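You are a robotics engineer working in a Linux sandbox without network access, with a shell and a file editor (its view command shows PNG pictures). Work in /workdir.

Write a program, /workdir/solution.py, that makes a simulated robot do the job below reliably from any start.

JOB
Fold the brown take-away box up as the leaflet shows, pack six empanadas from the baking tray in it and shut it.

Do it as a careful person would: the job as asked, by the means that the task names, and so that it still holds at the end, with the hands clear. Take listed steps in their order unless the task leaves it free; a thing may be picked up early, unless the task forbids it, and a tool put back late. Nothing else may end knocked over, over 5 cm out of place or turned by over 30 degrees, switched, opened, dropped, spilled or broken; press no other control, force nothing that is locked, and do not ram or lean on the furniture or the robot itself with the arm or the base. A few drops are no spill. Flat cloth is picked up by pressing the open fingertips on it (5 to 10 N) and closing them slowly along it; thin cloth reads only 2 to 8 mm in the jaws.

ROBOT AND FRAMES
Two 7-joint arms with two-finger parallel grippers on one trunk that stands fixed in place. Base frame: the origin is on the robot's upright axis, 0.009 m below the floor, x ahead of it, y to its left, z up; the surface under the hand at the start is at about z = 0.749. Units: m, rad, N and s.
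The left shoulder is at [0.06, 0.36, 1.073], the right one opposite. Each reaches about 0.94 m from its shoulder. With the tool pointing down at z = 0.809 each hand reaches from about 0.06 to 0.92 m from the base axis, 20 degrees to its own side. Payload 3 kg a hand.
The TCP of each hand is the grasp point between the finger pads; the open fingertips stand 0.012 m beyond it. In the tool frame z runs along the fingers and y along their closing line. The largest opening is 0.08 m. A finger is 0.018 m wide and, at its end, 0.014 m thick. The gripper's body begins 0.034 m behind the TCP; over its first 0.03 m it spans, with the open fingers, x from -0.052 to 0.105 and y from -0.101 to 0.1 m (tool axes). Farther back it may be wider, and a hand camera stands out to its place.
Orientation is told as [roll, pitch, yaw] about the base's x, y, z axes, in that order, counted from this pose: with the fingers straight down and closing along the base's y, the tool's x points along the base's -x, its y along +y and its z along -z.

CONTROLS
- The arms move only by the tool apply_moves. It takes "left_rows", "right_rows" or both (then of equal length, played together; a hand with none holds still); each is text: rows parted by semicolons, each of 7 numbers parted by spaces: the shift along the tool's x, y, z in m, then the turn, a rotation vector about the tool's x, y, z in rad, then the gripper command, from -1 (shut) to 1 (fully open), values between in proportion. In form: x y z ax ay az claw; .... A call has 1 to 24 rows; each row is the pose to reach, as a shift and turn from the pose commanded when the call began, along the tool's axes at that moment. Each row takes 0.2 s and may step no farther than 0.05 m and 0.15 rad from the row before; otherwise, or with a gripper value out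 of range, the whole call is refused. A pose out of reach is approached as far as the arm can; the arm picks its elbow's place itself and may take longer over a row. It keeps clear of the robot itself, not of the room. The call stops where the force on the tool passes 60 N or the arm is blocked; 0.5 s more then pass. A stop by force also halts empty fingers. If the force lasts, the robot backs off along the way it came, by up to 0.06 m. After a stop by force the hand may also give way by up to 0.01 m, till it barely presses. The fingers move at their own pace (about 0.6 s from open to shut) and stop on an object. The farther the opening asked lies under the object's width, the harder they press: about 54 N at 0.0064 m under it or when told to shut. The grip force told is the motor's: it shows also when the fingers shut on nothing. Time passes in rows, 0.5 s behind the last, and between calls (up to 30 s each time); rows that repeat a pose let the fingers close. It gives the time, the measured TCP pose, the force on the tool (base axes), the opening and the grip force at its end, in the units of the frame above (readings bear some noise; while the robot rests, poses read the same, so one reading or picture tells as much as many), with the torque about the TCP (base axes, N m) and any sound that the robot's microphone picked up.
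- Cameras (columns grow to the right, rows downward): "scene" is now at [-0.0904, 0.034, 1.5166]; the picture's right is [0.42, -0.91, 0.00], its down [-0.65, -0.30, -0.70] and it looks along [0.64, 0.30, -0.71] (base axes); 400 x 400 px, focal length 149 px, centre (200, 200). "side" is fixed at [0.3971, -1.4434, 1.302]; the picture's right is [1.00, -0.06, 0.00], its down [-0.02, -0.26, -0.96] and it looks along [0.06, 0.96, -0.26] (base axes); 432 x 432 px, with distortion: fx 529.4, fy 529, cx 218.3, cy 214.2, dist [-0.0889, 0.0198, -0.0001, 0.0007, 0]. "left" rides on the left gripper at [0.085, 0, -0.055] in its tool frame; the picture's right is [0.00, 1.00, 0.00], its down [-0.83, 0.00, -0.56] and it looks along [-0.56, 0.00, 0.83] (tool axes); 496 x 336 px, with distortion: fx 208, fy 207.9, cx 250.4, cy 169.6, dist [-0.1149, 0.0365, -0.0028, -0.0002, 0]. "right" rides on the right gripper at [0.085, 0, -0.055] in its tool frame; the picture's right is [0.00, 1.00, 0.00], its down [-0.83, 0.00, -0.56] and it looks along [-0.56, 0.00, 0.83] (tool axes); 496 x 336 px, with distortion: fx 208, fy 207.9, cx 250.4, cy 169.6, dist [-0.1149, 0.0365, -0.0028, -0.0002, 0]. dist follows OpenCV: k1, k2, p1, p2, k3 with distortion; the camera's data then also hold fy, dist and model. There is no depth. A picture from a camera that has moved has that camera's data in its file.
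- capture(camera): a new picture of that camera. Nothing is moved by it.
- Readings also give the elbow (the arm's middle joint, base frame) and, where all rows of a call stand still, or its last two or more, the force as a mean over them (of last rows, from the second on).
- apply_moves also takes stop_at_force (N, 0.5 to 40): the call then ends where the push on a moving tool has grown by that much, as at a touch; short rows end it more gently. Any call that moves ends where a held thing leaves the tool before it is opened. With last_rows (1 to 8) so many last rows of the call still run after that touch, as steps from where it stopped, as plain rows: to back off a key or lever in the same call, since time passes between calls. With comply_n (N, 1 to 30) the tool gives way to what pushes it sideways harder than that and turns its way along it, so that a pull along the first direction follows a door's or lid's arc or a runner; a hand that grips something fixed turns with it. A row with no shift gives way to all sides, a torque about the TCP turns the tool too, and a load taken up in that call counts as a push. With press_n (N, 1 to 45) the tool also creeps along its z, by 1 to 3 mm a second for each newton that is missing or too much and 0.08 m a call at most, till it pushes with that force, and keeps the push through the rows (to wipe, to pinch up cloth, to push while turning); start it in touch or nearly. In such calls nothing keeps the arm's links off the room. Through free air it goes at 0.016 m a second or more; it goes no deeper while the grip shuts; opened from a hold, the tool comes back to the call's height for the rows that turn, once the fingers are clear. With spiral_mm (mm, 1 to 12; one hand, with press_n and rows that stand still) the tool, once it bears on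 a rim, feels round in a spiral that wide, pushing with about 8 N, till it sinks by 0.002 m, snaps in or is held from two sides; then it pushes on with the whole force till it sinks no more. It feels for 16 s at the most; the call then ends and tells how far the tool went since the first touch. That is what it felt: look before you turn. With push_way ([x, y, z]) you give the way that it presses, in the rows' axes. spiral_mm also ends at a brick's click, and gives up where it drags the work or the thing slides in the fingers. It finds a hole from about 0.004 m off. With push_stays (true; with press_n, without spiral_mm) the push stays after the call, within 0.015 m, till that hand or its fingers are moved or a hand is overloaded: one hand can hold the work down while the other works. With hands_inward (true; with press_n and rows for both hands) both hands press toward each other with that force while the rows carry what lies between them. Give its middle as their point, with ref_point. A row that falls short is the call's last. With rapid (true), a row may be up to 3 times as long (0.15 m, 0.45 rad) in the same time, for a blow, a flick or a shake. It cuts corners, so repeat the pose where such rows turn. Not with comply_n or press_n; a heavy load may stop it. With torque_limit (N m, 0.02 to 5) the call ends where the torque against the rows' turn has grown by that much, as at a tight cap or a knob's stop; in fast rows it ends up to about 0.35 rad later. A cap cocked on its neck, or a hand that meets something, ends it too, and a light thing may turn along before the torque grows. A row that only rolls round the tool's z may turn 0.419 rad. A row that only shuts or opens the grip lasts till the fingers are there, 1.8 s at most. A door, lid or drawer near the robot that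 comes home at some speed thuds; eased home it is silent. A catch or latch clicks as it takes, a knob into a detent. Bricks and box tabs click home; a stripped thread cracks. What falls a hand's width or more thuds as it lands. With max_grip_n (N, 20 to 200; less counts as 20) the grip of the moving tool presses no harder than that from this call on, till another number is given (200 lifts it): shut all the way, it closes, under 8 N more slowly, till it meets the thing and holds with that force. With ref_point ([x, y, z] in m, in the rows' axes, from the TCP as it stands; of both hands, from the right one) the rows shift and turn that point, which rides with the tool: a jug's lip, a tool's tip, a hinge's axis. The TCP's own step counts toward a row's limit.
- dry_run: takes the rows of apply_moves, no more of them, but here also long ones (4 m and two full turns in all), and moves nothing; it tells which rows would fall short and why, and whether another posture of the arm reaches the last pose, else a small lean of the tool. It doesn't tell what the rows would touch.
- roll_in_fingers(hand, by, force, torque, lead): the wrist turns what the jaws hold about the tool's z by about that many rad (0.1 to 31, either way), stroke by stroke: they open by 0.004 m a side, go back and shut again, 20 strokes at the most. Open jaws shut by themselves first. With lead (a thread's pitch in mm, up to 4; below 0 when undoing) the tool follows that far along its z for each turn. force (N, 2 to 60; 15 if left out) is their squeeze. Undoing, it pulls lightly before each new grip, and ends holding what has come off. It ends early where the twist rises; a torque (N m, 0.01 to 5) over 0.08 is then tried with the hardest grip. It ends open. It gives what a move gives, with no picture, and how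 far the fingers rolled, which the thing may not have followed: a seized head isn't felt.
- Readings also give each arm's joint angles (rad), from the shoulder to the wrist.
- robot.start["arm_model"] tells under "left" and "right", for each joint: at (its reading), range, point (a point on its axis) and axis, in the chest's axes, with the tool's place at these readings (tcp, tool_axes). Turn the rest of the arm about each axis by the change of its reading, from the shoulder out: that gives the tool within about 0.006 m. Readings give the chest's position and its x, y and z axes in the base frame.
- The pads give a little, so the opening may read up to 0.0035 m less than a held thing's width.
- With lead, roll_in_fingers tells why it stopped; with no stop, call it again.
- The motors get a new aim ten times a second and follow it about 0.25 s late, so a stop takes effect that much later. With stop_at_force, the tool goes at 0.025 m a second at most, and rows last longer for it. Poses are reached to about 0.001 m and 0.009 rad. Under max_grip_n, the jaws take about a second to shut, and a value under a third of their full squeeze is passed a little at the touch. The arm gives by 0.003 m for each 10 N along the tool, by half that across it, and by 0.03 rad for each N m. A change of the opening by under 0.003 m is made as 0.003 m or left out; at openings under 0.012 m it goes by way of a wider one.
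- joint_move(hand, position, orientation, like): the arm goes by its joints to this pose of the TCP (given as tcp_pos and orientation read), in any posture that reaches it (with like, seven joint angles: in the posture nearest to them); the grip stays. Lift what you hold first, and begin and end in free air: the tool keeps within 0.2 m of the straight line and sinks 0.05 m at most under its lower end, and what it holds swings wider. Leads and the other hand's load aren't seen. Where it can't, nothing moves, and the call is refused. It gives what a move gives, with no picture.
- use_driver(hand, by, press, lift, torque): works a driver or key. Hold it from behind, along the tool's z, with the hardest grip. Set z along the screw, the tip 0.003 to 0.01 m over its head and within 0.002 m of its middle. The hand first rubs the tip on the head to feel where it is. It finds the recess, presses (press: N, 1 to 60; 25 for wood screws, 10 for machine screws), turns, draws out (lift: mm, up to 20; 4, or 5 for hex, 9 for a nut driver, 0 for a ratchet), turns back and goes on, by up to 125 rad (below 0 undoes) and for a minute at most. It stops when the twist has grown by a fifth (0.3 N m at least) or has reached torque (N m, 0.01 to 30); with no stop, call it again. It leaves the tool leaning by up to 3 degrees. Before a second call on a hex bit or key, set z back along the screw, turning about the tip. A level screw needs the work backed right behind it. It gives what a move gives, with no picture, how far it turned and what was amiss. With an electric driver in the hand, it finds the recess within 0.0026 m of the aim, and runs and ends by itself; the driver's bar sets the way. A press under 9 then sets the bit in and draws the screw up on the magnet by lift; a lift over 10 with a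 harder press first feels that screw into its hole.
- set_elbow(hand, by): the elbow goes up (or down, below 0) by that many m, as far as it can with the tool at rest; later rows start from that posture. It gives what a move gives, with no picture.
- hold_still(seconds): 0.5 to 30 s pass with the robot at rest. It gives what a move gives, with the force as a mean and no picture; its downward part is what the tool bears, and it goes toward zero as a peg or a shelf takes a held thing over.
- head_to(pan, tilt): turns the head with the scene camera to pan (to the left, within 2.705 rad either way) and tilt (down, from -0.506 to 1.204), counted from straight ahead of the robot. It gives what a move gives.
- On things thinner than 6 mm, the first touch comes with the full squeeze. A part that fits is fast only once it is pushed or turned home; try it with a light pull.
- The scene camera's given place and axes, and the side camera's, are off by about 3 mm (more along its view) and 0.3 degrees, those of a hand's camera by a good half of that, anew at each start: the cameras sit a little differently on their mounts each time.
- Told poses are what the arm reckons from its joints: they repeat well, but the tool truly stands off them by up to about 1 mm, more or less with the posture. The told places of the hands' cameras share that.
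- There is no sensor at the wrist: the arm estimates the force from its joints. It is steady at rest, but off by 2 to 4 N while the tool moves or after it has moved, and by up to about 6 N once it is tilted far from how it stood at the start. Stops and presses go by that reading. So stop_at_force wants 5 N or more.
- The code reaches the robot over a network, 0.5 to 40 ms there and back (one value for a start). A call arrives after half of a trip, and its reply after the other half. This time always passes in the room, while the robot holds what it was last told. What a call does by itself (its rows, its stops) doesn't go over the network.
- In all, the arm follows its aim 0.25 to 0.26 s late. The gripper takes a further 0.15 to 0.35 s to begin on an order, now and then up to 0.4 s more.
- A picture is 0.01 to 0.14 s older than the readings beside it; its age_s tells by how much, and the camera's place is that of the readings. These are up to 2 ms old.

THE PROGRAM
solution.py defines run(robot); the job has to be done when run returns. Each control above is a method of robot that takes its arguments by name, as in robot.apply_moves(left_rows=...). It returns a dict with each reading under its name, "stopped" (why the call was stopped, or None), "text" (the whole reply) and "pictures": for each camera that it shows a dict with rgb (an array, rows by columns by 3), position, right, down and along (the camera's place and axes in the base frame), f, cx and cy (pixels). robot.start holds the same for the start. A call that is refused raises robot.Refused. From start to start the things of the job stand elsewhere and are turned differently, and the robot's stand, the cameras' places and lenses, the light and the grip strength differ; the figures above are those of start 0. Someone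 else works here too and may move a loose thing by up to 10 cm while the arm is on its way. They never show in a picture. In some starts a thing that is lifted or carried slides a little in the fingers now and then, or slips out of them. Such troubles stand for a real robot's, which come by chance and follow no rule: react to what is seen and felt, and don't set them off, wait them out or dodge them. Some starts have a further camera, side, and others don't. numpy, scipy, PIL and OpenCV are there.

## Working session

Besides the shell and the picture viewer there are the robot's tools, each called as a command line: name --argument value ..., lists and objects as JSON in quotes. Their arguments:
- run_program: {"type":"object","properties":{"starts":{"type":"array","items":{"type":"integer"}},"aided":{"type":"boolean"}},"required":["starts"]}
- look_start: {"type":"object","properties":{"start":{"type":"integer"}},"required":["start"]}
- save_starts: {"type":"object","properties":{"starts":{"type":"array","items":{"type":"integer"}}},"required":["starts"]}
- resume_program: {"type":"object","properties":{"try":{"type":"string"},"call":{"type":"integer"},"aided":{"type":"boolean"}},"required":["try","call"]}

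Start 0 reads:
time: 0.0
left_tcp_pos: [0.4427, 0.4723, 1.055]
left_orientation: [0.0, 0.0, 0.002]
left_wrist_force: [0.0, 0.0, 0.0]
left_moment: [0.0, 0.0, 0.0]
left_width: 0.0802
left_grip_force: 0.1
left_joint angles: [-0.258, -0.438, -0.024, 2.562, -0.012, 1.016, -0.274]
left_elbow: [0.002, 0.3469, 1.3939]
right_tcp_pos: [0.5207, 0.0928, 0.9881]
right_orientation: [0.0, 0.0, 0.0]
right_wrist_force: [0.0, 0.0, 0.0]
right_moment: [0.0, 0.0, 0.0]
right_width: 0.0802
right_grip_force: 0.1
right_joint angles: [0.712, 0.374, 0.072, 1.78, -0.031, 0.988, 0.796]
right_elbow: [0.201, -0.23, 1.337]
chest position: [-0.0001, 0.0001, 1.0727]
chest axes: [[1.0, 0.0003, 0.0], [-0.0003, 1.0, 0.0], [0.0, 0.0, 1.0]]
head pan, tilt: [0.433, 0.791]
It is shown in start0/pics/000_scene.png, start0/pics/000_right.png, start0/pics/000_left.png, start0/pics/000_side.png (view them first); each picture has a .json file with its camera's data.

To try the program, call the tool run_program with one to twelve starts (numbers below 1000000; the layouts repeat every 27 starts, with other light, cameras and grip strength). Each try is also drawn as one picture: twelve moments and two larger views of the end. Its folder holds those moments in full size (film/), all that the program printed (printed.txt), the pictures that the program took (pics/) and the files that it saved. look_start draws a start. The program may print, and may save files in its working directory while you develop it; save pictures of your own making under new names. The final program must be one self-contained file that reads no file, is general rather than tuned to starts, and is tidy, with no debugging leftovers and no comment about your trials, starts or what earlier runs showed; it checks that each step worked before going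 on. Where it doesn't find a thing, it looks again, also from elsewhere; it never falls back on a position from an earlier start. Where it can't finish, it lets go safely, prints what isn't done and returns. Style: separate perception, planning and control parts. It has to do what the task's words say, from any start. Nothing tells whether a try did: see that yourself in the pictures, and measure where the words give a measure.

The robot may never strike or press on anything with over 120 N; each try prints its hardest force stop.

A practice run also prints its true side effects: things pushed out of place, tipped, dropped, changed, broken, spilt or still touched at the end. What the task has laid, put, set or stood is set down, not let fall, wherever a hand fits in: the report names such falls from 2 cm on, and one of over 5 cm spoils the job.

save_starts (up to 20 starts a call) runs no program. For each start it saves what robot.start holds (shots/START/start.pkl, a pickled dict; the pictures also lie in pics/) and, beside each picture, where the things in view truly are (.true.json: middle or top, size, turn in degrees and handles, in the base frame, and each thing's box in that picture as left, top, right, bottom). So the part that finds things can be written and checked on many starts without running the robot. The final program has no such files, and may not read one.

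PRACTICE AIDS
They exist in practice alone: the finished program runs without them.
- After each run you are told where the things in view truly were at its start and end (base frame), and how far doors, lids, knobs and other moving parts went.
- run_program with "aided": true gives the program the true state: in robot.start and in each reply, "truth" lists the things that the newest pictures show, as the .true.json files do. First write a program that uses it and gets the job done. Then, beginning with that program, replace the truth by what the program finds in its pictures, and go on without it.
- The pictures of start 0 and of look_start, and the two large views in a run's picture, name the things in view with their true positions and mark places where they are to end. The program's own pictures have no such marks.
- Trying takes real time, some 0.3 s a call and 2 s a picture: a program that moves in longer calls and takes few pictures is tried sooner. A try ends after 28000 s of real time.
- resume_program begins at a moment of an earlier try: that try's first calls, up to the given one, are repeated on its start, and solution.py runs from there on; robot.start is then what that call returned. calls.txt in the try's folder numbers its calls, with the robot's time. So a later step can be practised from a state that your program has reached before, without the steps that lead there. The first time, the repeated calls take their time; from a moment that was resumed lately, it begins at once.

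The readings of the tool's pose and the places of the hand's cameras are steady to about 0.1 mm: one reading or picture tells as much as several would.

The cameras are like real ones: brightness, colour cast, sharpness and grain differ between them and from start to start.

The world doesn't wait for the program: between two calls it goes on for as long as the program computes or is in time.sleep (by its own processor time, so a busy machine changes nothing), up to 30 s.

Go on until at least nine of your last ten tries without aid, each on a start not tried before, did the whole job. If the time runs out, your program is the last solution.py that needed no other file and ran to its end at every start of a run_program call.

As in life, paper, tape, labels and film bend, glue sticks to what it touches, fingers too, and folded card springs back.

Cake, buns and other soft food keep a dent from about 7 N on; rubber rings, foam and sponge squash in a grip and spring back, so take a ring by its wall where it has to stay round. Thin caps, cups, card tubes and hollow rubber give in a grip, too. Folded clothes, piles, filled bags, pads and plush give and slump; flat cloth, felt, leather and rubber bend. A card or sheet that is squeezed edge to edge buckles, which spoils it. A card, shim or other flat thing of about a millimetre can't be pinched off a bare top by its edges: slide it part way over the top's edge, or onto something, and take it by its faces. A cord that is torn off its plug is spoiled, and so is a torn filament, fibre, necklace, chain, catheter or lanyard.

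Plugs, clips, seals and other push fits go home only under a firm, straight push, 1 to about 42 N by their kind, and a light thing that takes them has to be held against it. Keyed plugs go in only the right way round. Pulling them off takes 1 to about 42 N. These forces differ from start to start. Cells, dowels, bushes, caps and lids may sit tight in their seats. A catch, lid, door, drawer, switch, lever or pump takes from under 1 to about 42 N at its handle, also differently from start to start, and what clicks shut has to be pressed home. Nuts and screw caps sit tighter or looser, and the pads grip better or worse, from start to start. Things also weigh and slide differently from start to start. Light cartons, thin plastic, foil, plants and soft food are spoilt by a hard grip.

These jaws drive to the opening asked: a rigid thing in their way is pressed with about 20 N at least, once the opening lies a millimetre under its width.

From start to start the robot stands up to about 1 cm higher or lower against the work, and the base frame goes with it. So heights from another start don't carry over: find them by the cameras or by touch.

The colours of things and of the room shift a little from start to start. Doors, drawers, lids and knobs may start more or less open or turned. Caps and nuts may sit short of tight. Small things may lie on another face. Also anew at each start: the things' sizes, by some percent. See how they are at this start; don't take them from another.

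```bash
cd /workdir; ls -laR . | head -50; cat start0/pics/*.json; nproc; free -g; python3 -V
```

```text
.:
total 16
drwxr-xr-x  4 agent agent 4096 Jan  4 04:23 .
drwxr-xr-x 22 root  root  4096 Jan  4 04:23 ..
drwxr-xr-x  2 agent agent 4096 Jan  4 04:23 pics
drwxr-xr-x  3 agent agent 4096 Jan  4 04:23 start0

./pics:
total 8
drwxr-xr-x 2 agent agent 4096 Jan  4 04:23 .
drwxr-xr-x 4 agent agent 4096 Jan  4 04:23 ..

./start0:
total 12
drwxr-xr-x 3 agent agent 4096 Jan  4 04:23 .
drwxr-xr-x 4 agent agent 4096 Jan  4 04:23 ..
drwxr-xr-x 2 agent agent 4096 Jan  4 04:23 pics

./start0/pics:
total 1036
drwxr-xr-x 2 agent agent   4096 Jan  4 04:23 .
drwxr-xr-x 3 agent agent   4096 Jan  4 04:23 ..
-rw-r--r-- 1 agent agent    275 Jan  1  1970 000_left.json
-rw-r--r-- 1 agent agent 228549 Jan  1  1970 000_left.png
-rw-r--r-- 1 agent agent    271 Jan  1  1970 000_right.json
-rw-r--r-- 1 agent agent 207115 Jan  1  1970 000_right.png
-rw-r--r-- 1 agent agent    198 Jan  1  1970 000_scene.json
-rw-r--r-- 1 agent agent 277542 Jan  1  1970 000_scene.png
-rw-r--r-- 1 agent agent    277 Jan  1  1970 000_side.json
-rw-r--r-- 1 agent agent 318232 Jan  1  1970 000_side.png
{"position": [0.3579, 0.4735, 1.1099], "right": [-0.0009, 1.0, 0.0004], "down": [0.8272, 0.0004, 0.5621], "along": [0.5621, 0.0008, -0.8272], "f": 208.0, "cx": 250.4, "cy": 169.6, "fy": 207.9, "dist": [-0.1149, 0.0365, -0.0028, -0.0002, 0], "model": "radial", "age_s": 0.104}{"position": [0.4354, 0.0933, 1.043], "right": [0.0006, 1.0, 0.0006], "down": [0.8271, -0.0008, 0.5621], "along": [0.5621, 0.0, -0.8271], "f": 208.0, "cx": 250.4, "cy": 169.6, "fy": 207.9, "dist": [-0.1149, 0.0365, -0.0028, -0.0002, 0], "model": "radial", "age_s": 0.095}{"position": [-0.0904, 0.034, 1.5166], "right": [0.4201, -0.9075, 0.0], "down": [-0.6452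, -0.2987, -0.7032], "along": [0.6382, 0.2955, -0.7109], "f": 149.1, "cx": 200.0, "cy": 200.0, "age_s": 0.085}{"position": [0.3971, -1.4434, 1.302], "right": [0.9979, -0.0649, 0.0], "down": [-0.0172, -0.2638, -0.9644], "along": [0.0626, 0.9624, -0.2643], "f": 529.4, "cx": 218.3, "cy": 214.2, "fy": 529.0, "dist": [-0.0889, 0.0198, -0.0001, 0.0007, 0], "model": "radial", "age_s": 0.105}2
               total        used        free      shared  buff/cache   available
Mem:               3           0           3           0           0           3
Swap:              0           0           0
Python 3.13.15
```

View /workdir/start0/pics/000_scene.png

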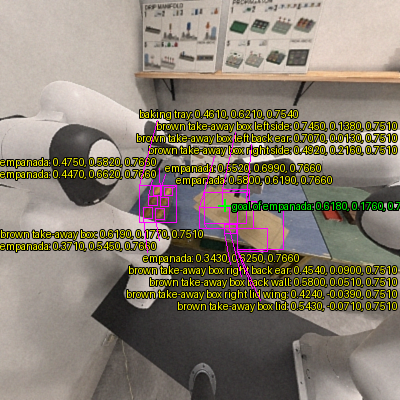

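View /workdir/start0/pics/000_right.png

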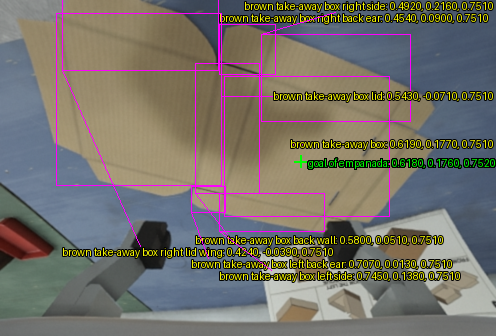

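View /workdir/start0/pics/000_left.png

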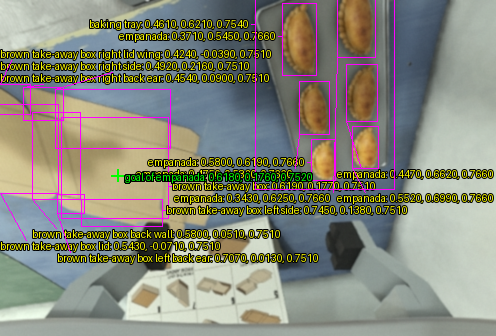

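View /workdir/start0/pics/000_side.png

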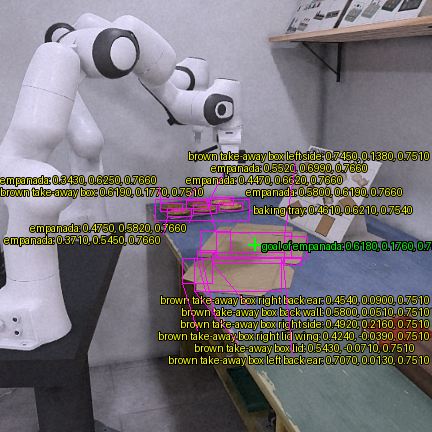

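save_starts --starts '[0,1,2,3,4,5,6,7,8,9,10,11,12,13]'

```text
shots/0: start.pkl, pics/000_scene.true.json, pics/000_right.true.json, pics/000_left.true.json, pics/000_side.true.json
shots/1: start.pkl, pics/000_scene.true.json, pics/000_right.true.json, pics/000_left.true.json, pics/000_side.true.json
shots/2: start.pkl, pics/000_scene.true.json, pics/000_right.true.json, pics/000_left.true.json, pics/000_side.true.json
shots/3: start.pkl, pics/000_scene.true.json, pics/000_right.true.json, pics/000_left.true.json, pics/000_side.true.json
shots/4: start.pkl, pics/000_scene.true.json, pics/000_right.true.json, pics/000_left.true.json, pics/000_side.true.json
shots/5: start.pkl, pics/000_scene.true.json, pics/000_right.true.json, pics/000_left.true.json, pics/000_side.true.json
shots/6: start.pkl, pics/000_scene.true.json, pics/000_right.true.json, pics/000_left.true.json, pics/000_side.true.json
shots/7: start.pkl, pics/000_scene.true.json, pics/000_right.true.json, pics/000_left.true.json, pics/000_side.true.json
shots/8: start.pkl, pics/000_scene.true.json, pics/000_right.true.json, pics/000_left.true.json, pics/000_side.true.json
shots/9: start.pkl, pics/000_scene.true.json, pics/000_right.true.json, pics/000_left.true.json, pics/000_side.true.json
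shots/10: start.pkl, pics/000_scene.true.json, pics/000_right.true.json, pics/000_left.true.json, pics/000_side.true.json
shots/11: start.pkl, pics/000_scene.true.json, pics/000_right.true.json, pics/000_left.true.json, pics/000_side.true.json
shots/12: start.pkl, pics/000_scene.true.json, pics/000_right.true.json, pics/000_left.true.json, pics/000_side.true.json
shots/13: start.pkl, pics/000_scene.true.json, pics/000_right.true.json, pics/000_left.true.json, pics/000_side.true.json
```

```bash
cd /workdir; ls -R shots/0; for f in shots/0/pics/*.true.json; do echo $f; cat $f; echo; done; python3 -c "
import pickle
d=pickle.load(open('shots/0/start.pkl','rb'))
for k,v in d.items():
    if k=='pictures':
        for c,p in v.items(): print(c,{a:(b if a!='rgb' else b.shape) for a,b in p.items()})
    else: print(k,':',v)
"; pip list 2>/dev/null
```

```text
shots/0:
pics
start.pkl

shots/0/pics:
000_left.json
000_left.png
000_left.true.json
000_right.json
000_right.png
000_right.true.json
000_scene.json
000_scene.png
000_scene.true.json
000_side.json
000_side.png
000_side.true.json
shots/0/pics/000_left.true.json
{"time_s": 0.0, "things": [{"name": "brown take-away box", "centre": [0.619, 0.177, 0.751], "size": [0.212, 0.211, 0.002], "yaw": 163.0, "tilt": 0, "foot_top_z": [0.749, 0.752], "box": [61, 117, 168, 218]}, {"name": "empanada", "centre": [0.58, 0.619, 0.766], "size": [0.094, 0.047, 0.025], "yaw": -163.0, "tilt": 0, "foot_top_z": [0.753, 0.778], "box": [311, 139, 335, 180]}, {"name": "brown take-away box inside", "top": [0.618, 0.176, 0.752], "size": [0.186, 0.176], "yaw": 163.0}, {"name": "empanada", "centre": [0.447, 0.662, 0.766], "size": [0.094, 0.047, 0.025], "yaw": -166.0, "tilt": 0, "foot_top_z": [0.753, 0.778], "box": [346, 64, 377, 121]}, {"name": "empanada",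 "centre": [0.552, 0.699, 0.766], "size": [0.094, 0.047, 0.025], "yaw": -158.0, "tilt": 0, "foot_top_z": [0.753, 0.778], "box": [352, 126, 378, 168]}, {"name": "empanada", "centre": [0.475, 0.582, 0.766], "size": [0.094, 0.047, 0.025], "yaw": -159.0, "tilt": 0, "foot_top_z": [0.753, 0.778], "box": [299, 81, 329, 134]}, {"name": "empanada", "centre": [0.371, 0.545, 0.766], "size": [0.094, 0.047, 0.025], "yaw": -164.0, "tilt": 0, "foot_top_z": [0.753, 0.778], "box": [282, 3, 316, 75]}, {"name": "empanada", "centre": [0.343, 0.625, 0.766], "size": [0.094, 0.047, 0.025], "yaw": -157.0, "tilt": 0, "foot_top_z": [0.753, 0.778], "box": [337, -4, 375, 57]}, {"name": "brown take-away box right back ear", "centre": [0.454, 0.09, 0.751], "handles": [[0.451, 0.068, 0.751]], "moves": "turns", "axis": [-0.96, 0.29, 0.0], "pivot": [0.461, 0.118, 0.751], "now": 0.0, "shut_open": [90.0, 0.0], "box": [23, 87, 63, 120]}, {"name": "brown take-away box back wall", "centre": [0.58, 0.051, 0.751], "moves": "turns", "axis": [-0.96, 0.29, 0.0], "pivot": [0.588, 0.076, 0.751], "now": -0.0, "shut_open": [90.0, 0.0], "box": [32, 112, 80, 199]}, {"name": "brown take-away box right side", "centre": [0.492, 0.216, 0.751], "moves": "turns", "axis": [0.29, 0.96, 0.0], "pivot": [0.517, 0.208, 0.751], "now": 0.0, "shut_open": [90.0, 0.0], "box": [55, 89, 170, 148]}, {"name": "brown take-away box right lid wing", "centre": [0.424, -0.039, 0.751], "handles": [[0.405, -0.046, 0.751]], "moves": "turns", "axis": [0.29, 0.96, 0.0], "pivot": [0.445, -0.041, 0.751], "now": 0.0, "shut_open": [90.0, 0.0], "box": [-7, 84, 30, 114]}, {"name": "brown take-away box lid", "centre": [0.543, -0.071, 0.751], "moves": "turns", "axis": [-0.96, 0.29, 0.0], "pivot": [0.572, 0.026, 0.751], "now": 0.0, "shut_open": [90.0, 0.0],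 "box": [-6, 104, 58, 193]}, {"name": "brown take-away box left back ear", "centre": [0.707, 0.013, 0.751], "handles": [[0.69, -0.005, 0.751]], "moves": "turns", "axis": [-0.96, 0.29, 0.0], "pivot": [0.716, 0.04, 0.751], "now": 0.0, "shut_open": [90.0, 0.0], "box": [57, 194, 84, 213]}, {"name": "brown take-away box left side", "centre": [0.745, 0.138, 0.751], "moves": "turns", "axis": [-0.29, -0.96, 0.0], "pivot": [0.72, 0.146, 0.751], "now": 0.0, "shut_open": [90.0, 0.0], "box": [81, 199, 162, 226]}, {"name": "baking tray", "centre": [0.461, 0.621, 0.754], "size": [0.185, 0.344, 0.009], "yaw": -71.0, "tilt": 0, "foot_top_z": [0.749, 0.758], "box": [255, -5, 394, 189]}]}
shots/0/pics/000_right.true.json
{"time_s": 0.0, "things": [{"name": "brown take-away box", "centre": [0.619, 0.177, 0.751], "size": [0.212, 0.211, 0.002], "yaw": 163.0, "tilt": 0, "foot_top_z": [0.749, 0.752], "box": [224, 76, 389, 216]}, {"name": "empanada", "centre": [0.58, 0.619, 0.766], "size": [0.094, 0.047, 0.025], "yaw": -163.0, "tilt": 0, "foot_top_z": [0.753, 0.778]}, {"name": "brown take-away box inside", "top": [0.618, 0.176, 0.752], "size": [0.186, 0.176], "yaw": 163.0}, {"name": "empanada", "centre": [0.447, 0.662, 0.766], "size": [0.094, 0.047, 0.025], "yaw": -166.0, "tilt": 0, "foot_top_z": [0.753, 0.778]}, {"name": "empanada", "centre": [0.552, 0.699, 0.766], "size": [0.094, 0.047, 0.025], "yaw": -158.0, "tilt": 0, "foot_top_z": [0.753, 0.778]}, {"name": "empanada", "centre": [0.475, 0.582, 0.766], "size": [0.094, 0.047, 0.025], "yaw": -159.0, "tilt": 0, "foot_top_z": [0.753, 0.778]}, {"name": "empanada", "centre": [0.371, 0.545, 0.766], "size": [0.094, 0.047, 0.025], "yaw": -164.0, "tilt": 0, "foot_top_z": [0.753, 0.778]}, {"name": "empanada", "centre": [0.343, 0.625, 0.766], "size": [0.094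, 0.047, 0.025], "yaw": -157.0, "tilt": 0, "foot_top_z": [0.753, 0.778]}, {"name": "brown take-away box right back ear", "centre": [0.454, 0.09, 0.751], "handles": [[0.451, 0.068, 0.751]], "moves": "turns", "axis": [-0.96, 0.29, 0.0], "pivot": [0.461, 0.118, 0.751], "now": 0.0, "shut_open": [90.0, 0.0], "box": [219, 24, 275, 74]}, {"name": "brown take-away box back wall", "centre": [0.58, 0.051, 0.751], "moves": "turns", "axis": [-0.96, 0.29, 0.0], "pivot": [0.588, 0.076, 0.751], "now": -0.0, "shut_open": [90.0, 0.0], "box": [195, 63, 259, 193]}, {"name": "brown take-away box right side", "centre": [0.492, 0.216, 0.751], "moves": "turns", "axis": [0.29, 0.96, 0.0], "pivot": [0.517, 0.208, 0.751], "now": 0.0, "shut_open": [90.0, 0.0], "box": [261, 34, 410, 121]}, {"name": "brown take-away box right lid wing", "centre": [0.424, -0.039, 0.751], "handles": [[0.405, -0.046, 0.751]], "moves": "turns", "axis": [0.29, 0.96, 0.0], "pivot": [0.445, -0.041, 0.751], "now": 0.0, "shut_open": [90.0, 0.0], "box": [62, -5, 218, 70]}, {"name": "brown take-away box lid", "centre": [0.543, -0.071, 0.751], "moves": "turns", "axis": [-0.96, 0.29, 0.0], "pivot": [0.572, 0.026, 0.751], "now": 0.0, "shut_open": [90.0, 0.0], "box": [56, 13, 221, 185]}, {"name": "brown take-away box left back ear", "centre": [0.707, 0.013, 0.751], "handles": [[0.69, -0.005, 0.751]], "moves": "turns", "axis": [-0.96, 0.29, 0.0], "pivot": [0.716, 0.04, 0.751], "now": 0.0, "shut_open": [90.0, 0.0], "box": [191, 186, 225, 212]}, {"name": "brown take-away box left side", "centre": [0.745, 0.138, 0.751], "moves": "turns", "axis": [-0.29, -0.96, 0.0], "pivot": [0.72, 0.146, 0.751], "now": 0.0, "shut_open": [90.0, 0.0], "box": [219, 193, 324, 231]}, {"name": "baking tray", "centre": [0.461, 0.621, 0.754], "size": [0.185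, 0.344, 0.009], "yaw": -71.0, "tilt": 0, "foot_top_z": [0.749, 0.758]}]}
shots/0/pics/000_scene.true.json
{"time_s": 0.0, "things": [{"name": "brown take-away box", "centre": [0.619, 0.177, 0.751], "size": [0.212, 0.211, 0.002], "yaw": 163.0, "tilt": 0, "foot_top_z": [0.749, 0.752], "box": [204, 192, 246, 223]}, {"name": "empanada", "centre": [0.58, 0.619, 0.766], "size": [0.094, 0.047, 0.025], "yaw": -163.0, "tilt": 0, "foot_top_z": [0.753, 0.778], "box": [164, 187, 172, 195]}, {"name": "brown take-away box inside", "top": [0.618, 0.176, 0.752], "size": [0.186, 0.176], "yaw": 163.0}, {"name": "empanada", "centre": [0.447, 0.662, 0.766], "size": [0.094, 0.047, 0.025], "yaw": -166.0, "tilt": 0, "foot_top_z": [0.753, 0.778], "box": [148, 196, 157, 205]}, {"name": "empanada", "centre": [0.552, 0.699, 0.766], "size": [0.094, 0.047, 0.025], "yaw": -158.0, "tilt": 0, "foot_top_z": [0.753, 0.778], "box": [153, 186, 161, 195]}, {"name": "empanada", "centre": [0.475, 0.582, 0.766], "size": [0.094, 0.047, 0.025], "yaw": -159.0, "tilt": 0, "foot_top_z": [0.753, 0.778], "box": [160, 197, 168, 206]}, {"name": "empanada", "centre": [0.371, 0.545, 0.766], "size": [0.094, 0.047, 0.025], "yaw": -164.0, "tilt": 0, "foot_top_z": [0.753, 0.778], "box": [155, 208, 164, 219]}, {"name": "empanada", "centre": [0.343, 0.625, 0.766], "size": [0.094, 0.047, 0.025], "yaw": -157.0, "tilt": 0, "foot_top_z": [0.753, 0.778], "box": [143, 207, 152, 218]}, {"name": "brown take-away box right back ear", "centre": [0.454, 0.09, 0.751], "handles": [[0.451, 0.068, 0.751]], "moves": "turns", "axis": [-0.96, 0.29, 0.0], "pivot": [0.461, 0.118, 0.751], "now": 0.0, "shut_open": [90.0, 0.0], "box": [224, 224, 236, 233]}, {"name": "brown take-away box back wall", "centre": [0.58, 0.051, 0.751], "moves": "turns",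 "axis": [-0.96, 0.29, 0.0], "pivot": [0.588, 0.076, 0.751], "now": -0.0, "shut_open": [90.0, 0.0], "box": [229, 205, 253, 228]}, {"name": "brown take-away box right side", "centre": [0.492, 0.216, 0.751], "moves": "turns", "axis": [0.29, 0.96, 0.0], "pivot": [0.517, 0.208, 0.751], "now": 0.0, "shut_open": [90.0, 0.0], "box": [199, 207, 229, 228]}, {"name": "brown take-away box right lid wing", "centre": [0.424, -0.039, 0.751], "handles": [[0.405, -0.046, 0.751]], "moves": "turns", "axis": [0.29, 0.96, 0.0], "pivot": [0.445, -0.041, 0.751], "now": 0.0, "shut_open": [90.0, 0.0], "box": [237, 228, 267, 251]}, {"name": "brown take-away box lid", "centre": [0.543, -0.071, 0.751], "moves": "turns", "axis": [-0.96, 0.29, 0.0], "pivot": [0.572, 0.026, 0.751], "now": 0.0, "shut_open": [90.0, 0.0], "box": [237, 209, 283, 249]}, {"name": "brown take-away box left back ear", "centre": [0.707, 0.013, 0.751], "handles": [[0.69, -0.005, 0.751]], "moves": "turns", "axis": [-0.96, 0.29, 0.0], "pivot": [0.716, 0.04, 0.751], "now": 0.0, "shut_open": [90.0, 0.0], "box": [246, 201, 256, 209]}, {"name": "brown take-away box left side", "centre": [0.745, 0.138, 0.751], "moves": "turns", "axis": [-0.29, -0.96, 0.0], "pivot": [0.72, 0.146, 0.751], "now": 0.0, "shut_open": [90.0, 0.0], "box": [222, 189, 249, 205]}, {"name": "baking tray", "centre": [0.461, 0.621, 0.754], "size": [0.185, 0.344, 0.009], "yaw": -71.0, "tilt": 0, "foot_top_z": [0.749, 0.758], "box": [139, 185, 176, 222]}]}
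shots/0/pics/000_side.true.json
{"time_s": 0.0, "things": [{"name": "brown take-away box", "centre": [0.619, 0.177, 0.751], "size": [0.212, 0.211, 0.002], "yaw": 163.0, "tilt": 0, "foot_top_z": [0.749, 0.752], "box": [216, 232, 291, 257]}, {"name": "empanada", "centre": [0.58, 0.619, 0.766], "size": [0.094, 0.047, 0.025], "yaw": -163.0, "tilt": 0, "foot_top_z": [0.753, 0.778], "box": [219, 202, 242, 210]}, {"name": "brown take-away box inside", "top": [0.618, 0.176, 0.752], "size": [0.186, 0.176], "yaw": 163.0}, {"name": "empanada", "centre": [0.447, 0.662, 0.766], "size": [0.094, 0.047, 0.025], "yaw": -166.0, "tilt": 0, "foot_top_z": [0.753, 0.778], "box": [186, 200, 209, 208]}, {"name": "empanada", "centre": [0.552, 0.699, 0.766], "size": [0.094, 0.047, 0.025], "yaw": -158.0, "tilt": 0, "foot_top_z": [0.753, 0.778], "box": [211, 197, 233, 205]}, {"name": "empanada", "centre": [0.475, 0.582, 0.766], "size": [0.094, 0.047, 0.025], "yaw": -159.0, "tilt": 0, "foot_top_z": [0.753, 0.778], "box": [193, 205, 216, 213]}, {"name": "empanada", "centre": [0.371, 0.545, 0.766], "size": [0.094, 0.047, 0.025], "yaw": -164.0, "tilt": 0, "foot_top_z": [0.753, 0.778], "box": [167, 208, 191, 216]}, {"name": "empanada", "centre": [0.343, 0.625, 0.766], "size": [0.094, 0.047, 0.025], "yaw": -157.0, "tilt": 0, "foot_top_z": [0.753, 0.778], "box": [160, 203, 182, 211]}, {"name": "brown take-away box right back ear", "centre": [0.454, 0.09, 0.751], "handles": [[0.451, 0.068, 0.751]], "moves": "turns", "axis": [-0.96, 0.29, 0.0], "pivot": [0.461, 0.118, 0.751], "now": 0.0, "shut_open": [90.0, 0.0], "box": [197, 250, 215, 258]}, {"name": "brown take-away box back wall", "centre": [0.58, 0.051, 0.751], "moves": "turns", "axis": [-0.96, 0.29, 0.0], "pivot": [0.588, 0.076, 0.751], "now": -0.0, "shut_open":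 [90.0, 0.0], "box": [212, 252, 284, 263]}, {"name": "brown take-away box right side", "centre": [0.492, 0.216, 0.751], "moves": "turns", "axis": [0.29, 0.96, 0.0], "pivot": [0.517, 0.208, 0.751], "now": 0.0, "shut_open": [90.0, 0.0], "box": [200, 231, 230, 252]}, {"name": "brown take-away box right lid wing", "centre": [0.424, -0.039, 0.751], "handles": [[0.405, -0.046, 0.751]], "moves": "turns", "axis": [0.29, 0.96, 0.0], "pivot": [0.445, -0.041, 0.751], "now": 0.0, "shut_open": [90.0, 0.0], "box": [182, 258, 212, 283]}, {"name": "brown take-away box lid", "centre": [0.543, -0.071, 0.751], "moves": "turns", "axis": [-0.96, 0.29, 0.0], "pivot": [0.572, 0.026, 0.751], "now": 0.0, "shut_open": [90.0, 0.0], "box": [194, 258, 281, 291]}, {"name": "brown take-away box left back ear", "centre": [0.707, 0.013, 0.751], "handles": [[0.69, -0.005, 0.751]], "moves": "turns", "axis": [-0.96, 0.29, 0.0], "pivot": [0.716, 0.04, 0.751], "now": 0.0, "shut_open": [90.0, 0.0], "box": [283, 257, 301, 265]}, {"name": "brown take-away box left side", "centre": [0.745, 0.138, 0.751], "moves": "turns", "axis": [-0.29, -0.96, 0.0], "pivot": [0.72, 0.146, 0.751], "now": 0.0, "shut_open": [90.0, 0.0], "box": [284, 236, 307, 258]}, {"name": "baking tray", "centre": [0.461, 0.621, 0.754], "size": [0.185, 0.344, 0.009], "yaw": -71.0, "tilt": 0, "foot_top_z": [0.749, 0.758], "box": [155, 199, 249, 220]}]}
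stopped : None
text : time: 0.0
left_tcp_pos: [0.4427, 0.4723, 1.055]
left_orientation: [0.0, 0.0, 0.002]
left_wrist_force: [0.0, 0.0, 0.0]
left_moment: [0.0, 0.0, 0.0]
left_width: 0.0802
left_grip_force: 0.1
left_joint angles: [-0.258, -0.438, -0.024, 2.562, -0.012, 1.016, -0.274]
left_elbow: [0.002, 0.3469, 1.3939]
right_tcp_pos: [0.5207, 0.0928, 0.9881]
right_orientation: [0.0, 0.0, 0.0]
right_wrist_force: [0.0, 0.0, 0.0]
right_moment: [0.0, 0.0, 0.0]
right_width: 0.0802
right_grip_force: 0.1
right_joint angles: [0.712, 0.374, 0.072, 1.78, -0.031, 0.988, 0.796]
right_elbow: [0.201, -0.23, 1.337]
chest position: [-0.0001, 0.0001, 1.0727]
chest axes: [[1.0, 0.0003, 0.0], [-0.0003, 1.0, 0.0], [0.0, 0.0, 1.0]]
head pan, tilt: [0.433, 0.791]
time : 0.0
left_tcp_pos : [0.4427, 0.4723, 1.055]
left_orientation : [0.0, 0.0, 0.002]
left_wrist_force : [0.0, 0.0, 0.0]
left_moment : [0.0, 0.0, 0.0]
left_width : 0.0802
left_grip_force : 0.1
left_joint angles : [-0.258, -0.438, -0.024, 2.562, -0.012, 1.016, -0.274]
left_elbow : [0.002, 0.3469, 1.3939]
right_tcp_pos : [0.5207, 0.0928, 0.9881]
right_orientation : [0.0, 0.0, 0.0]
right_wrist_force : [0.0, 0.0, 0.0]
right_moment : [0.0, 0.0, 0.0]
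right_width : 0.0802
right_grip_force : 0.1
right_joint angles : [0.712, 0.374, 0.072, 1.78, -0.031, 0.988, 0.796]
right_elbow : [0.201, -0.23, 1.337]
chest position : [-0.0001, 0.0001, 1.0727]
chest axes : [[1.0, 0.0003, 0.0], [-0.0003, 1.0, 0.0], [0.0, 0.0, 1.0]]
head pan, tilt : [0.433, 0.791]
scene {'position': array([-0.0904,  0.034 ,  1.5166]), 'right': array([ 0.4201, -0.9075,  0.    ]), 'down': array([-0.6452, -0.2987, -0.7032]), 'along': array([ 0.6382,  0.2955, -0.7109]), 'f': 149.1, 'cx': 200.0, 'cy': 200.0, 'age_s': 0.085, 'rgb': (400, 400, 3)}
right {'position': array([0.4354, 0.0933, 1.043 ]), 'right': array([6.e-04, 1.e+00, 6.e-04]), 'down': array([ 8.271e-01, -8.000e-04,  5.621e-01]), 'along': array([ 0.5621,  0.    , -0.8271]), 'f': 208.0, 'cx': 250.4, 'cy': 169.6, 'fy': 207.9, 'dist': array([-0.1149,  0.0365, -0.0028, -0.0002,  0.    ]), 'model': 'radial', 'age_s': 0.095, 'rgb': (336, 496, 3)}
left {'position': array([0.3579, 0.4735, 1.1099]), 'right': array([-9.e-04,  1.e+00,  4.e-04]), 'down': array([8.272e-01, 4.000e-04, 5.621e-01]), 'along': array([ 5.621e-01,  8.000e-04, -8.272e-01]), 'f': 208.0, 'cx': 250.4, 'cy': 169.6, 'fy': 207.9, 'dist': array([-0.1149,  0.0365, -0.0028, -0.0002,  0.    ]), 'model': 'radial', 'age_s': 0.104, 'rgb': (336, 496, 3)}
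side {'position': array([ 0.3971, -1.4434,  1.302 ]), 'right': array([ 0.9979, -0.0649,  0.    ]), 'down': array([-0.0172, -0.2638, -0.9644]), 'along': array([ 0.0626,  0.9624, -0.2643]), 'f': 529.4, 'cx': 218.3, 'cy': 214.2, 'fy': 529.0, 'dist': array([-0.0889,  0.0198, -0.0001,  0.0007,  0.    ]), 'model': 'radial', 'age_s': 0.105, 'rgb': (432, 432, 3)}
arm_model : {'left': {'at': [-0.25901, -0.4372, -0.02496, 2.56267, -0.01257, 1.01613, -0.27384], 'range': [[-2.86234, 2.86234], [-1.72788, 1.72788], [-2.86234, 2.86234], [0.10472, 3.03687], [-2.86234, 2.86234], [-0.57596, 3.12414], [-3.64774, 2.07694]], 'point': [[0.06, 0.36, 0.0], [0.06, 0.36, 0.0], [-0.0693, 0.3257, 0.2863], [0.0024, 0.3469, 0.3212], [0.3581, 0.4483, 0.1891], [0.3581, 0.4483, 0.1891], [0.4427, 0.4722, 0.0821]], 'axis': [[0.0, 0.0, -1.0], [-0.256, 0.9667, 0.0], [0.4093, 0.1084, -0.9059], [-0.2778, 0.9606, -0.0105], [-0.8181, -0.2308, 0.5267], [-0.2714, 0.9625, 0.0002], [0.0001, -0.0001, 1.0]], 'slides': [False, False, False, False, False, False, False], 'tcp': [0.4427, 0.4722, -0.0179], 'tool_axes': [[-1.0, -0.001, 0.0001], [-0.001, 1.0, 0.0001], [-0.0001, 0.0001, -1.0]]}, 'right': {'at': [0.71175, 0.37298, 0.07208, 1.78093, -0.03107, 0.98838, 0.79622], 'range': [[-2.86234, 2.86234], [-1.72788, 1.72788], [-2.86234, 2.86234], [0.10472, 3.03687], [-2.86234, 2.86234], [-0.57596, 3.12414], [-3.64774, 2.07694]], 'point': [[0.06, -0.36, 0.0], [0.06, -0.36, 0.0], [0.1472, -0.2848, 0.2943], [0.2013, -0.2302, 0.2643], [0.4592, 0.0296, 0.122], [0.4592, 0.0296, 0.122], [0.5208, 0.0926, 0.0151]], 'axis': [[0.0, 0.0, 1.0], [-0.6532, 0.7572, 0.0], [0.276, 0.2381, 0.9312], [-0.7023, 0.7114, 0.0263], [0.5842, 0.597, -0.5498], [-0.7146, 0.6996, 0.0004], [-0.0001, 0.0005, -1.0]], 'slides': [False, False, False, False, False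, False, False], 'tcp': [0.5208, 0.0926, -0.0849], 'tool_axes': [[-1.0, 0.0002, 0.0001], [0.0002, 1.0, 0.0005], [-0.0001, 0.0005, -1.0]]}}
```

save_starts --starts '[14,15,16,17,18,19,20,21,22,23,24,25,26]'

```text
shots/14: start.pkl, pics/000_scene.true.json, pics/000_right.true.json, pics/000_left.true.json, pics/000_side.true.json
shots/15: start.pkl, pics/000_scene.true.json, pics/000_right.true.json, pics/000_left.true.json, pics/000_side.true.json
shots/16: start.pkl, pics/000_scene.true.json, pics/000_right.true.json, pics/000_left.true.json, pics/000_side.true.json
shots/17: start.pkl, pics/000_scene.true.json, pics/000_right.true.json, pics/000_left.true.json, pics/000_side.true.json
shots/18: start.pkl, pics/000_scene.true.json, pics/000_right.true.json, pics/000_left.true.json, pics/000_side.true.json
shots/19: start.pkl, pics/000_scene.true.json, pics/000_right.true.json, pics/000_left.true.json, pics/000_side.true.json
shots/20: start.pkl, pics/000_scene.true.json, pics/000_right.true.json, pics/000_left.true.json, pics/000_side.true.json
shots/21: start.pkl, pics/000_scene.true.json, pics/000_right.true.json, pics/000_left.true.json, pics/000_side.true.json
shots/22: start.pkl, pics/000_scene.true.json, pics/000_right.true.json, pics/000_left.true.json, pics/000_side.true.json
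shots/23: start.pkl, pics/000_scene.true.json, pics/000_right.true.json, pics/000_left.true.json, pics/000_side.true.json
shots/24: start.pkl, pics/000_scene.true.json, pics/000_right.true.json, pics/000_left.true.json, pics/000_side.true.json
shots/25: start.pkl, pics/000_scene.true.json, pics/000_right.true.json, pics/000_left.true.json, pics/000_side.true.json
shots/26: start.pkl, pics/000_scene.true.json, pics/000_right.true.json, pics/000_left.true.json, pics/000_side.true.json
```

```bash
cd /workdir; mkdir -p tools v; cat > tools/ov.py <<'E'
import pickle, json, numpy as np, cv2, glob
for s in range(27):
    d=pickle.load(open(f'shots/{s}/start.pkl','rb'))
    T=json.load(open(f'shots/{s}/pics/000_scene.true.json'))['things']
    b=[t for t in T if t['name']=='brown take-away box'][0]
    tr=[t for t in T if t['name']=='baking tray'][0]
    e=[t for t in T if t['name']=='empanada']
    i=[t for t in T if t['name'].endswith('inside')][0]
    print(s,b['centre'],b['size'],b['yaw'],i['size'],'| tray',tr['centre'],tr['size'],tr['yaw'],len(e),e[0]['size'],list(d['pictures']),d['left_tcp_pos'],d['right_tcp_pos'], sorted(set(t['name'] for t in T if not t['name'].startswith('brown'))))
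for cam in ['scene','side','left','right']:
    ims=[]
    for s in range(27):
        d=pickle.load(open(f'shots/{s}/start.pkl','rb'))
        if cam in d['pictures']:
            im=d['pictures'][cam]['rgb'][:,:,::-1].copy()
            cv2.putText(im,str(s),(5,20),0,0.7,(0,0,255),2)
            ims.append(im)
    while len(ims)%12: ims.append(ims[0]*0)
    for k in range(len(ims)//12):
        cv2.imwrite(f'v/ov_{cam}{k}.png',np.vstack([np.hstack(ims[k*12+r*4:k*12+r*4+4]) for r in range(3)]))
E
python3 tools/ov.py
```

```text
0 [0.619, 0.177, 0.751] [0.212, 0.211, 0.002] 163.0 [0.186, 0.176] | tray [0.461, 0.621, 0.754] [0.185, 0.344, 0.009] -71.0 6 [0.094, 0.047, 0.025] ['scene', 'right', 'left', 'side'] [0.4427, 0.4723, 1.055] [0.5207, 0.0928, 0.9881] ['baking tray', 'empanada']
1 [0.662, 0.118, 0.751] [0.212, 0.211, 0.002] 157.0 [0.186, 0.176] | tray [0.601, 0.463, 0.754] [0.167, 0.311, 0.009] 73.0 6 [0.092, 0.046, 0.022] ['scene', 'right', 'left', 'side'] [0.4254, 0.4452, 1.0267] [0.4854, 0.0144, 1.0309] ['baking tray', 'empanada']
2 [0.598, 0.103, 0.738] [0.212, 0.211, 0.002] 164.0 [0.186, 0.176] | tray [0.613, 0.486, 0.741] [0.167, 0.317, 0.009] -116.0 6 [0.088, 0.044, 0.024] ['scene', 'right', 'left', 'side'] [0.3598, 0.4638, 1.0412] [0.5069, 0.0987, 1.0621] ['baking tray', 'empanada']
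3 [0.494, -0.052, 0.744] [0.212, 0.211, 0.002] 164.0 [0.186, 0.176] | tray [0.61, 0.382, 0.747] [0.172, 0.34, 0.009] 71.0 6 [0.092, 0.046, 0.022] ['scene', 'right', 'left', 'side'] [0.4794, 0.4945, 1.058] [0.5824, -0.0129, 1.0393] ['baking tray', 'box leaflet', 'empanada']
4 [0.537, -0.146, 0.75] [0.212, 0.211, 0.002] 171.0 [0.186, 0.176] | tray [0.601, 0.235, 0.753] [0.179, 0.323, 0.008] -122.0 6 [0.089, 0.045, 0.022] ['scene', 'right', 'left', 'side'] [0.5601, 0.3072, 0.983] [0.6471, -0.1915, 1.0098] ['baking tray', 'box leaflet', 'empanada']
5 [0.611, 0.116, 0.743] [0.212, 0.211, 0.002] 164.0 [0.186, 0.176] | tray [0.587, 0.513, 0.747] [0.168, 0.354, 0.009] -37.0 6 [0.09, 0.045, 0.024] ['scene', 'right', 'left', 'side'] [0.4422, 0.5383, 1.0563] [0.6057, 0.0292, 1.0454] ['baking tray', 'empanada']Traceback (most recent call last):
  File "/workdir/tools/ov.py", line 6, in <module>
    tr=[t for t in T if t['name']=='baking tray'][0]
       ~~~~~~~~~~~~~~~~~~~~~~~~~~~~~~~~~~~~~~~~~~^^^
IndexError: list index out of range
```

```bash
cd /workdir; cat > tools/ov.py <<'E'
import pickle, json, numpy as np, cv2, glob
for s in range(27):
    d=pickle.load(open(f'shots/{s}/start.pkl','rb'))
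    T=json.load(open(f'shots/{s}/pics/000_scene.true.json'))['things']
    b=[t for t in T if t['name']=='brown take-away box'][0]
    tr=([t for t in T if t['name']=='baking tray']+[dict(centre=0,size=0,yaw=0)])[0]
    e=[t for t in T if t['name']=='empanada']
    lf=[(t['centre'],t['size'],t['yaw'],t['tilt']) for t in T if 'leaflet' in t['name']]
    print(s,b['centre'],b['size'],b['yaw'],'| tray',tr['centre'],tr['size'],tr['yaw'],len(e),e[0]['size'] if e else 0,'side' in d['pictures'],lf, [t['name'][20:] for t in T if t['name'].startswith('brown')] if s in (3,4,9) else '')
for cam in ['scene','side','left','right']:
    ims=[]
    for s in range(27):
        d=pickle.load(open(f'shots/{s}/start.pkl','rb'))
        if cam in d['pictures']:
            im=d['pictures'][cam]['rgb'][:,:,::-1].copy()
            cv2.putText(im,str(s),(5,20),0,0.7,(0,0,255),2)
            ims.append(im)
    while len(ims)%12: ims.append(ims[0]*0)
    for k in range(len(ims)//12):
        cv2.imwrite(f'v/ov_{cam}{k}.png',np.vstack([np.hstack(ims[k*12+r*4:k*12+r*4+4]) for r in range(3)]))
E
python3 tools/ov.py
```

```text
0 [0.619, 0.177, 0.751] [0.212, 0.211, 0.002] 163.0 | tray [0.461, 0.621, 0.754] [0.185, 0.344, 0.009] -71.0 6 [0.094, 0.047, 0.025] True [] 
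1 [0.662, 0.118, 0.751] [0.212, 0.211, 0.002] 157.0 | tray [0.601, 0.463, 0.754] [0.167, 0.311, 0.009] 73.0 6 [0.092, 0.046, 0.022] True [] 
2 [0.598, 0.103, 0.738] [0.212, 0.211, 0.002] 164.0 | tray [0.613, 0.486, 0.741] [0.167, 0.317, 0.009] -116.0 6 [0.088, 0.044, 0.024] True [] 
3 [0.494, -0.052, 0.744] [0.212, 0.211, 0.002] 164.0 | tray [0.61, 0.382, 0.747] [0.172, 0.34, 0.009] 71.0 6 [0.092, 0.046, 0.022] True [([0.771, -0.163, 0.875], [0.42, 0.193, 0.265], -93.0, 0)] ['', 'inside', 'left side', 'left front ear', 'front wall', 'wall top', 'inner wall', 'left back ear']
4 [0.537, -0.146, 0.75] [0.212, 0.211, 0.002] 171.0 | tray [0.601, 0.235, 0.753] [0.179, 0.323, 0.008] -122.0 6 [0.089, 0.045, 0.022] True [([0.829, -0.309, 0.881], [0.42, 0.193, 0.265], -101.0, 0)] ['', 'inside', 'left side', 'left back ear', 'back wall', 'left front ear', 'front wall', 'wall top']
5 [0.611, 0.116, 0.743] [0.212, 0.211, 0.002] 164.0 | tray [0.587, 0.513, 0.747] [0.168, 0.354, 0.009] -37.0 6 [0.09, 0.045, 0.024] True [] 
6 [0.631, -0.024, 0.733] [0.212, 0.211, 0.002] -178.0 | tray 0 0 0 6 [0.094, 0.047, 0.024] True [] 
7 [0.655, -0.059, 0.735] [0.212, 0.211, 0.002] 174.0 | tray 0 0 0 6 [0.096, 0.048, 0.024] True [] 
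8 [0.597, 0.127, 0.743] [0.212, 0.211, 0.002] -159.0 | tray [0.566, 0.492, 0.747] [0.186, 0.329, 0.009] -88.0 6 [0.091, 0.046, 0.022] True [] 
9 [0.534, 0.075, 0.74] [0.212, 0.211, 0.002] 157.0 | tray 0 0 0 6 [0.093, 0.047, 0.023] True [] ['', 'inside', 'right side', 'back wall', 'right back ear', 'front wall', 'right front ear', 'left side', 'wall top', 'left back ear']
10 [0.511, 0.181, 0.734] [0.212, 0.211, 0.002] 175.0 | tray [0.445, 0.535, 0.738] [0.174, 0.353, 0.01] -82.0 6 [0.084, 0.042, 0.023] True [] 
11 [0.626, 0.026, 0.732] [0.212, 0.211, 0.002] -170.0 | tray [0.708, 0.366, 0.735] [0.173, 0.312, 0.009] -103.0 6 [0.097, 0.048, 0.025] True [] 
12 [0.526, -0.425, 0.75] [0.212, 0.211, 0.002] 136.0 | tray 0 0 0 6 [0.088, 0.044, 0.023] True [] 
13 [0.554, -0.045, 0.75] [0.212, 0.211, 0.002] -169.0 | tray 0 0 0 6 [0.083, 0.042, 0.022] True [] 
14 [0.583, -0.088, 0.747] [0.212, 0.211, 0.002] 170.0 | tray 0 0 0 6 [0.092, 0.046, 0.023] True [] 
15 [0.606, 0.083, 0.734] [0.212, 0.211, 0.002] -179.0 | tray [0.665, 0.491, 0.737] [0.176, 0.349, 0.008] 88.0 6 [0.094, 0.047, 0.024] True [] 
16 [0.571, -0.07, 0.736] [0.212, 0.211, 0.002] -169.0 | tray 0 0 0 6 [0.095, 0.047, 0.022] True [] 
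17 [0.496, 0.123, 0.734] [0.212, 0.211, 0.002] 156.0 | tray [0.547, 0.48, 0.737] [0.167, 0.344, 0.009] -78.0 6 [0.092, 0.046, 0.021] True [([0.897, 0.218, 0.866], [0.42, 0.193, 0.265], -77.0, 0)] 
18 [0.539, 0.033, 0.747] [0.212, 0.211, 0.002] 162.0 | tray [0.624, 0.473, 0.75] [0.175, 0.331, 0.008] -40.0 6 [0.093, 0.046, 0.023] True [] 
19 [0.661, -0.086, 0.746] [0.212, 0.211, 0.002] 152.0 | tray [0.761, 0.267, 0.749] [0.176, 0.312, 0.01] 43.0 6 [0.093, 0.046, 0.022] True [] 
20 [0.599, 0.009, 0.75] [0.212, 0.211, 0.002] 144.0 | tray [0.629, 0.376, 0.753] [0.165, 0.336, 0.009] -86.0 6 [0.089, 0.045, 0.024] True [] 
21 [0.606, 0.156, 0.739] [0.212, 0.211, 0.002] -162.0 | tray [0.581, 0.568, 0.742] [0.169, 0.347, 0.008] 106.0 6 [0.083, 0.042, 0.023] True [] 
22 [0.602, 0.179, 0.741] [0.212, 0.211, 0.002] -169.0 | tray [0.459, 0.603, 0.744] [0.176, 0.361, 0.009] -163.0 6 [0.096, 0.048, 0.022] True [] 
23 [0.492, 0.034, 0.746] [0.212, 0.211, 0.002] -164.0 | tray [0.583, 0.497, 0.749] [0.184, 0.34, 0.009] -97.0 6 [0.09, 0.045, 0.022] True [] 
24 [0.603, 0.078, 0.745] [0.212, 0.211, 0.002] -167.0 | tray 0 0 0 6 [0.084, 0.042, 0.025] True [] 
25 [0.614, 0.123, 0.739] [0.212, 0.211, 0.002] 176.0 | tray [0.542, 0.53, 0.743] [0.186, 0.31, 0.01] -74.0 6 [0.094, 0.047, 0.025] True [] 
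26 [0.566, 0.131, 0.748] [0.212, 0.211, 0.002] 173.0 | tray [0.466, 0.578, 0.751] [0.17, 0.343, 0.009] 118.0 6 [0.088, 0.044, 0.022] True [] 
```

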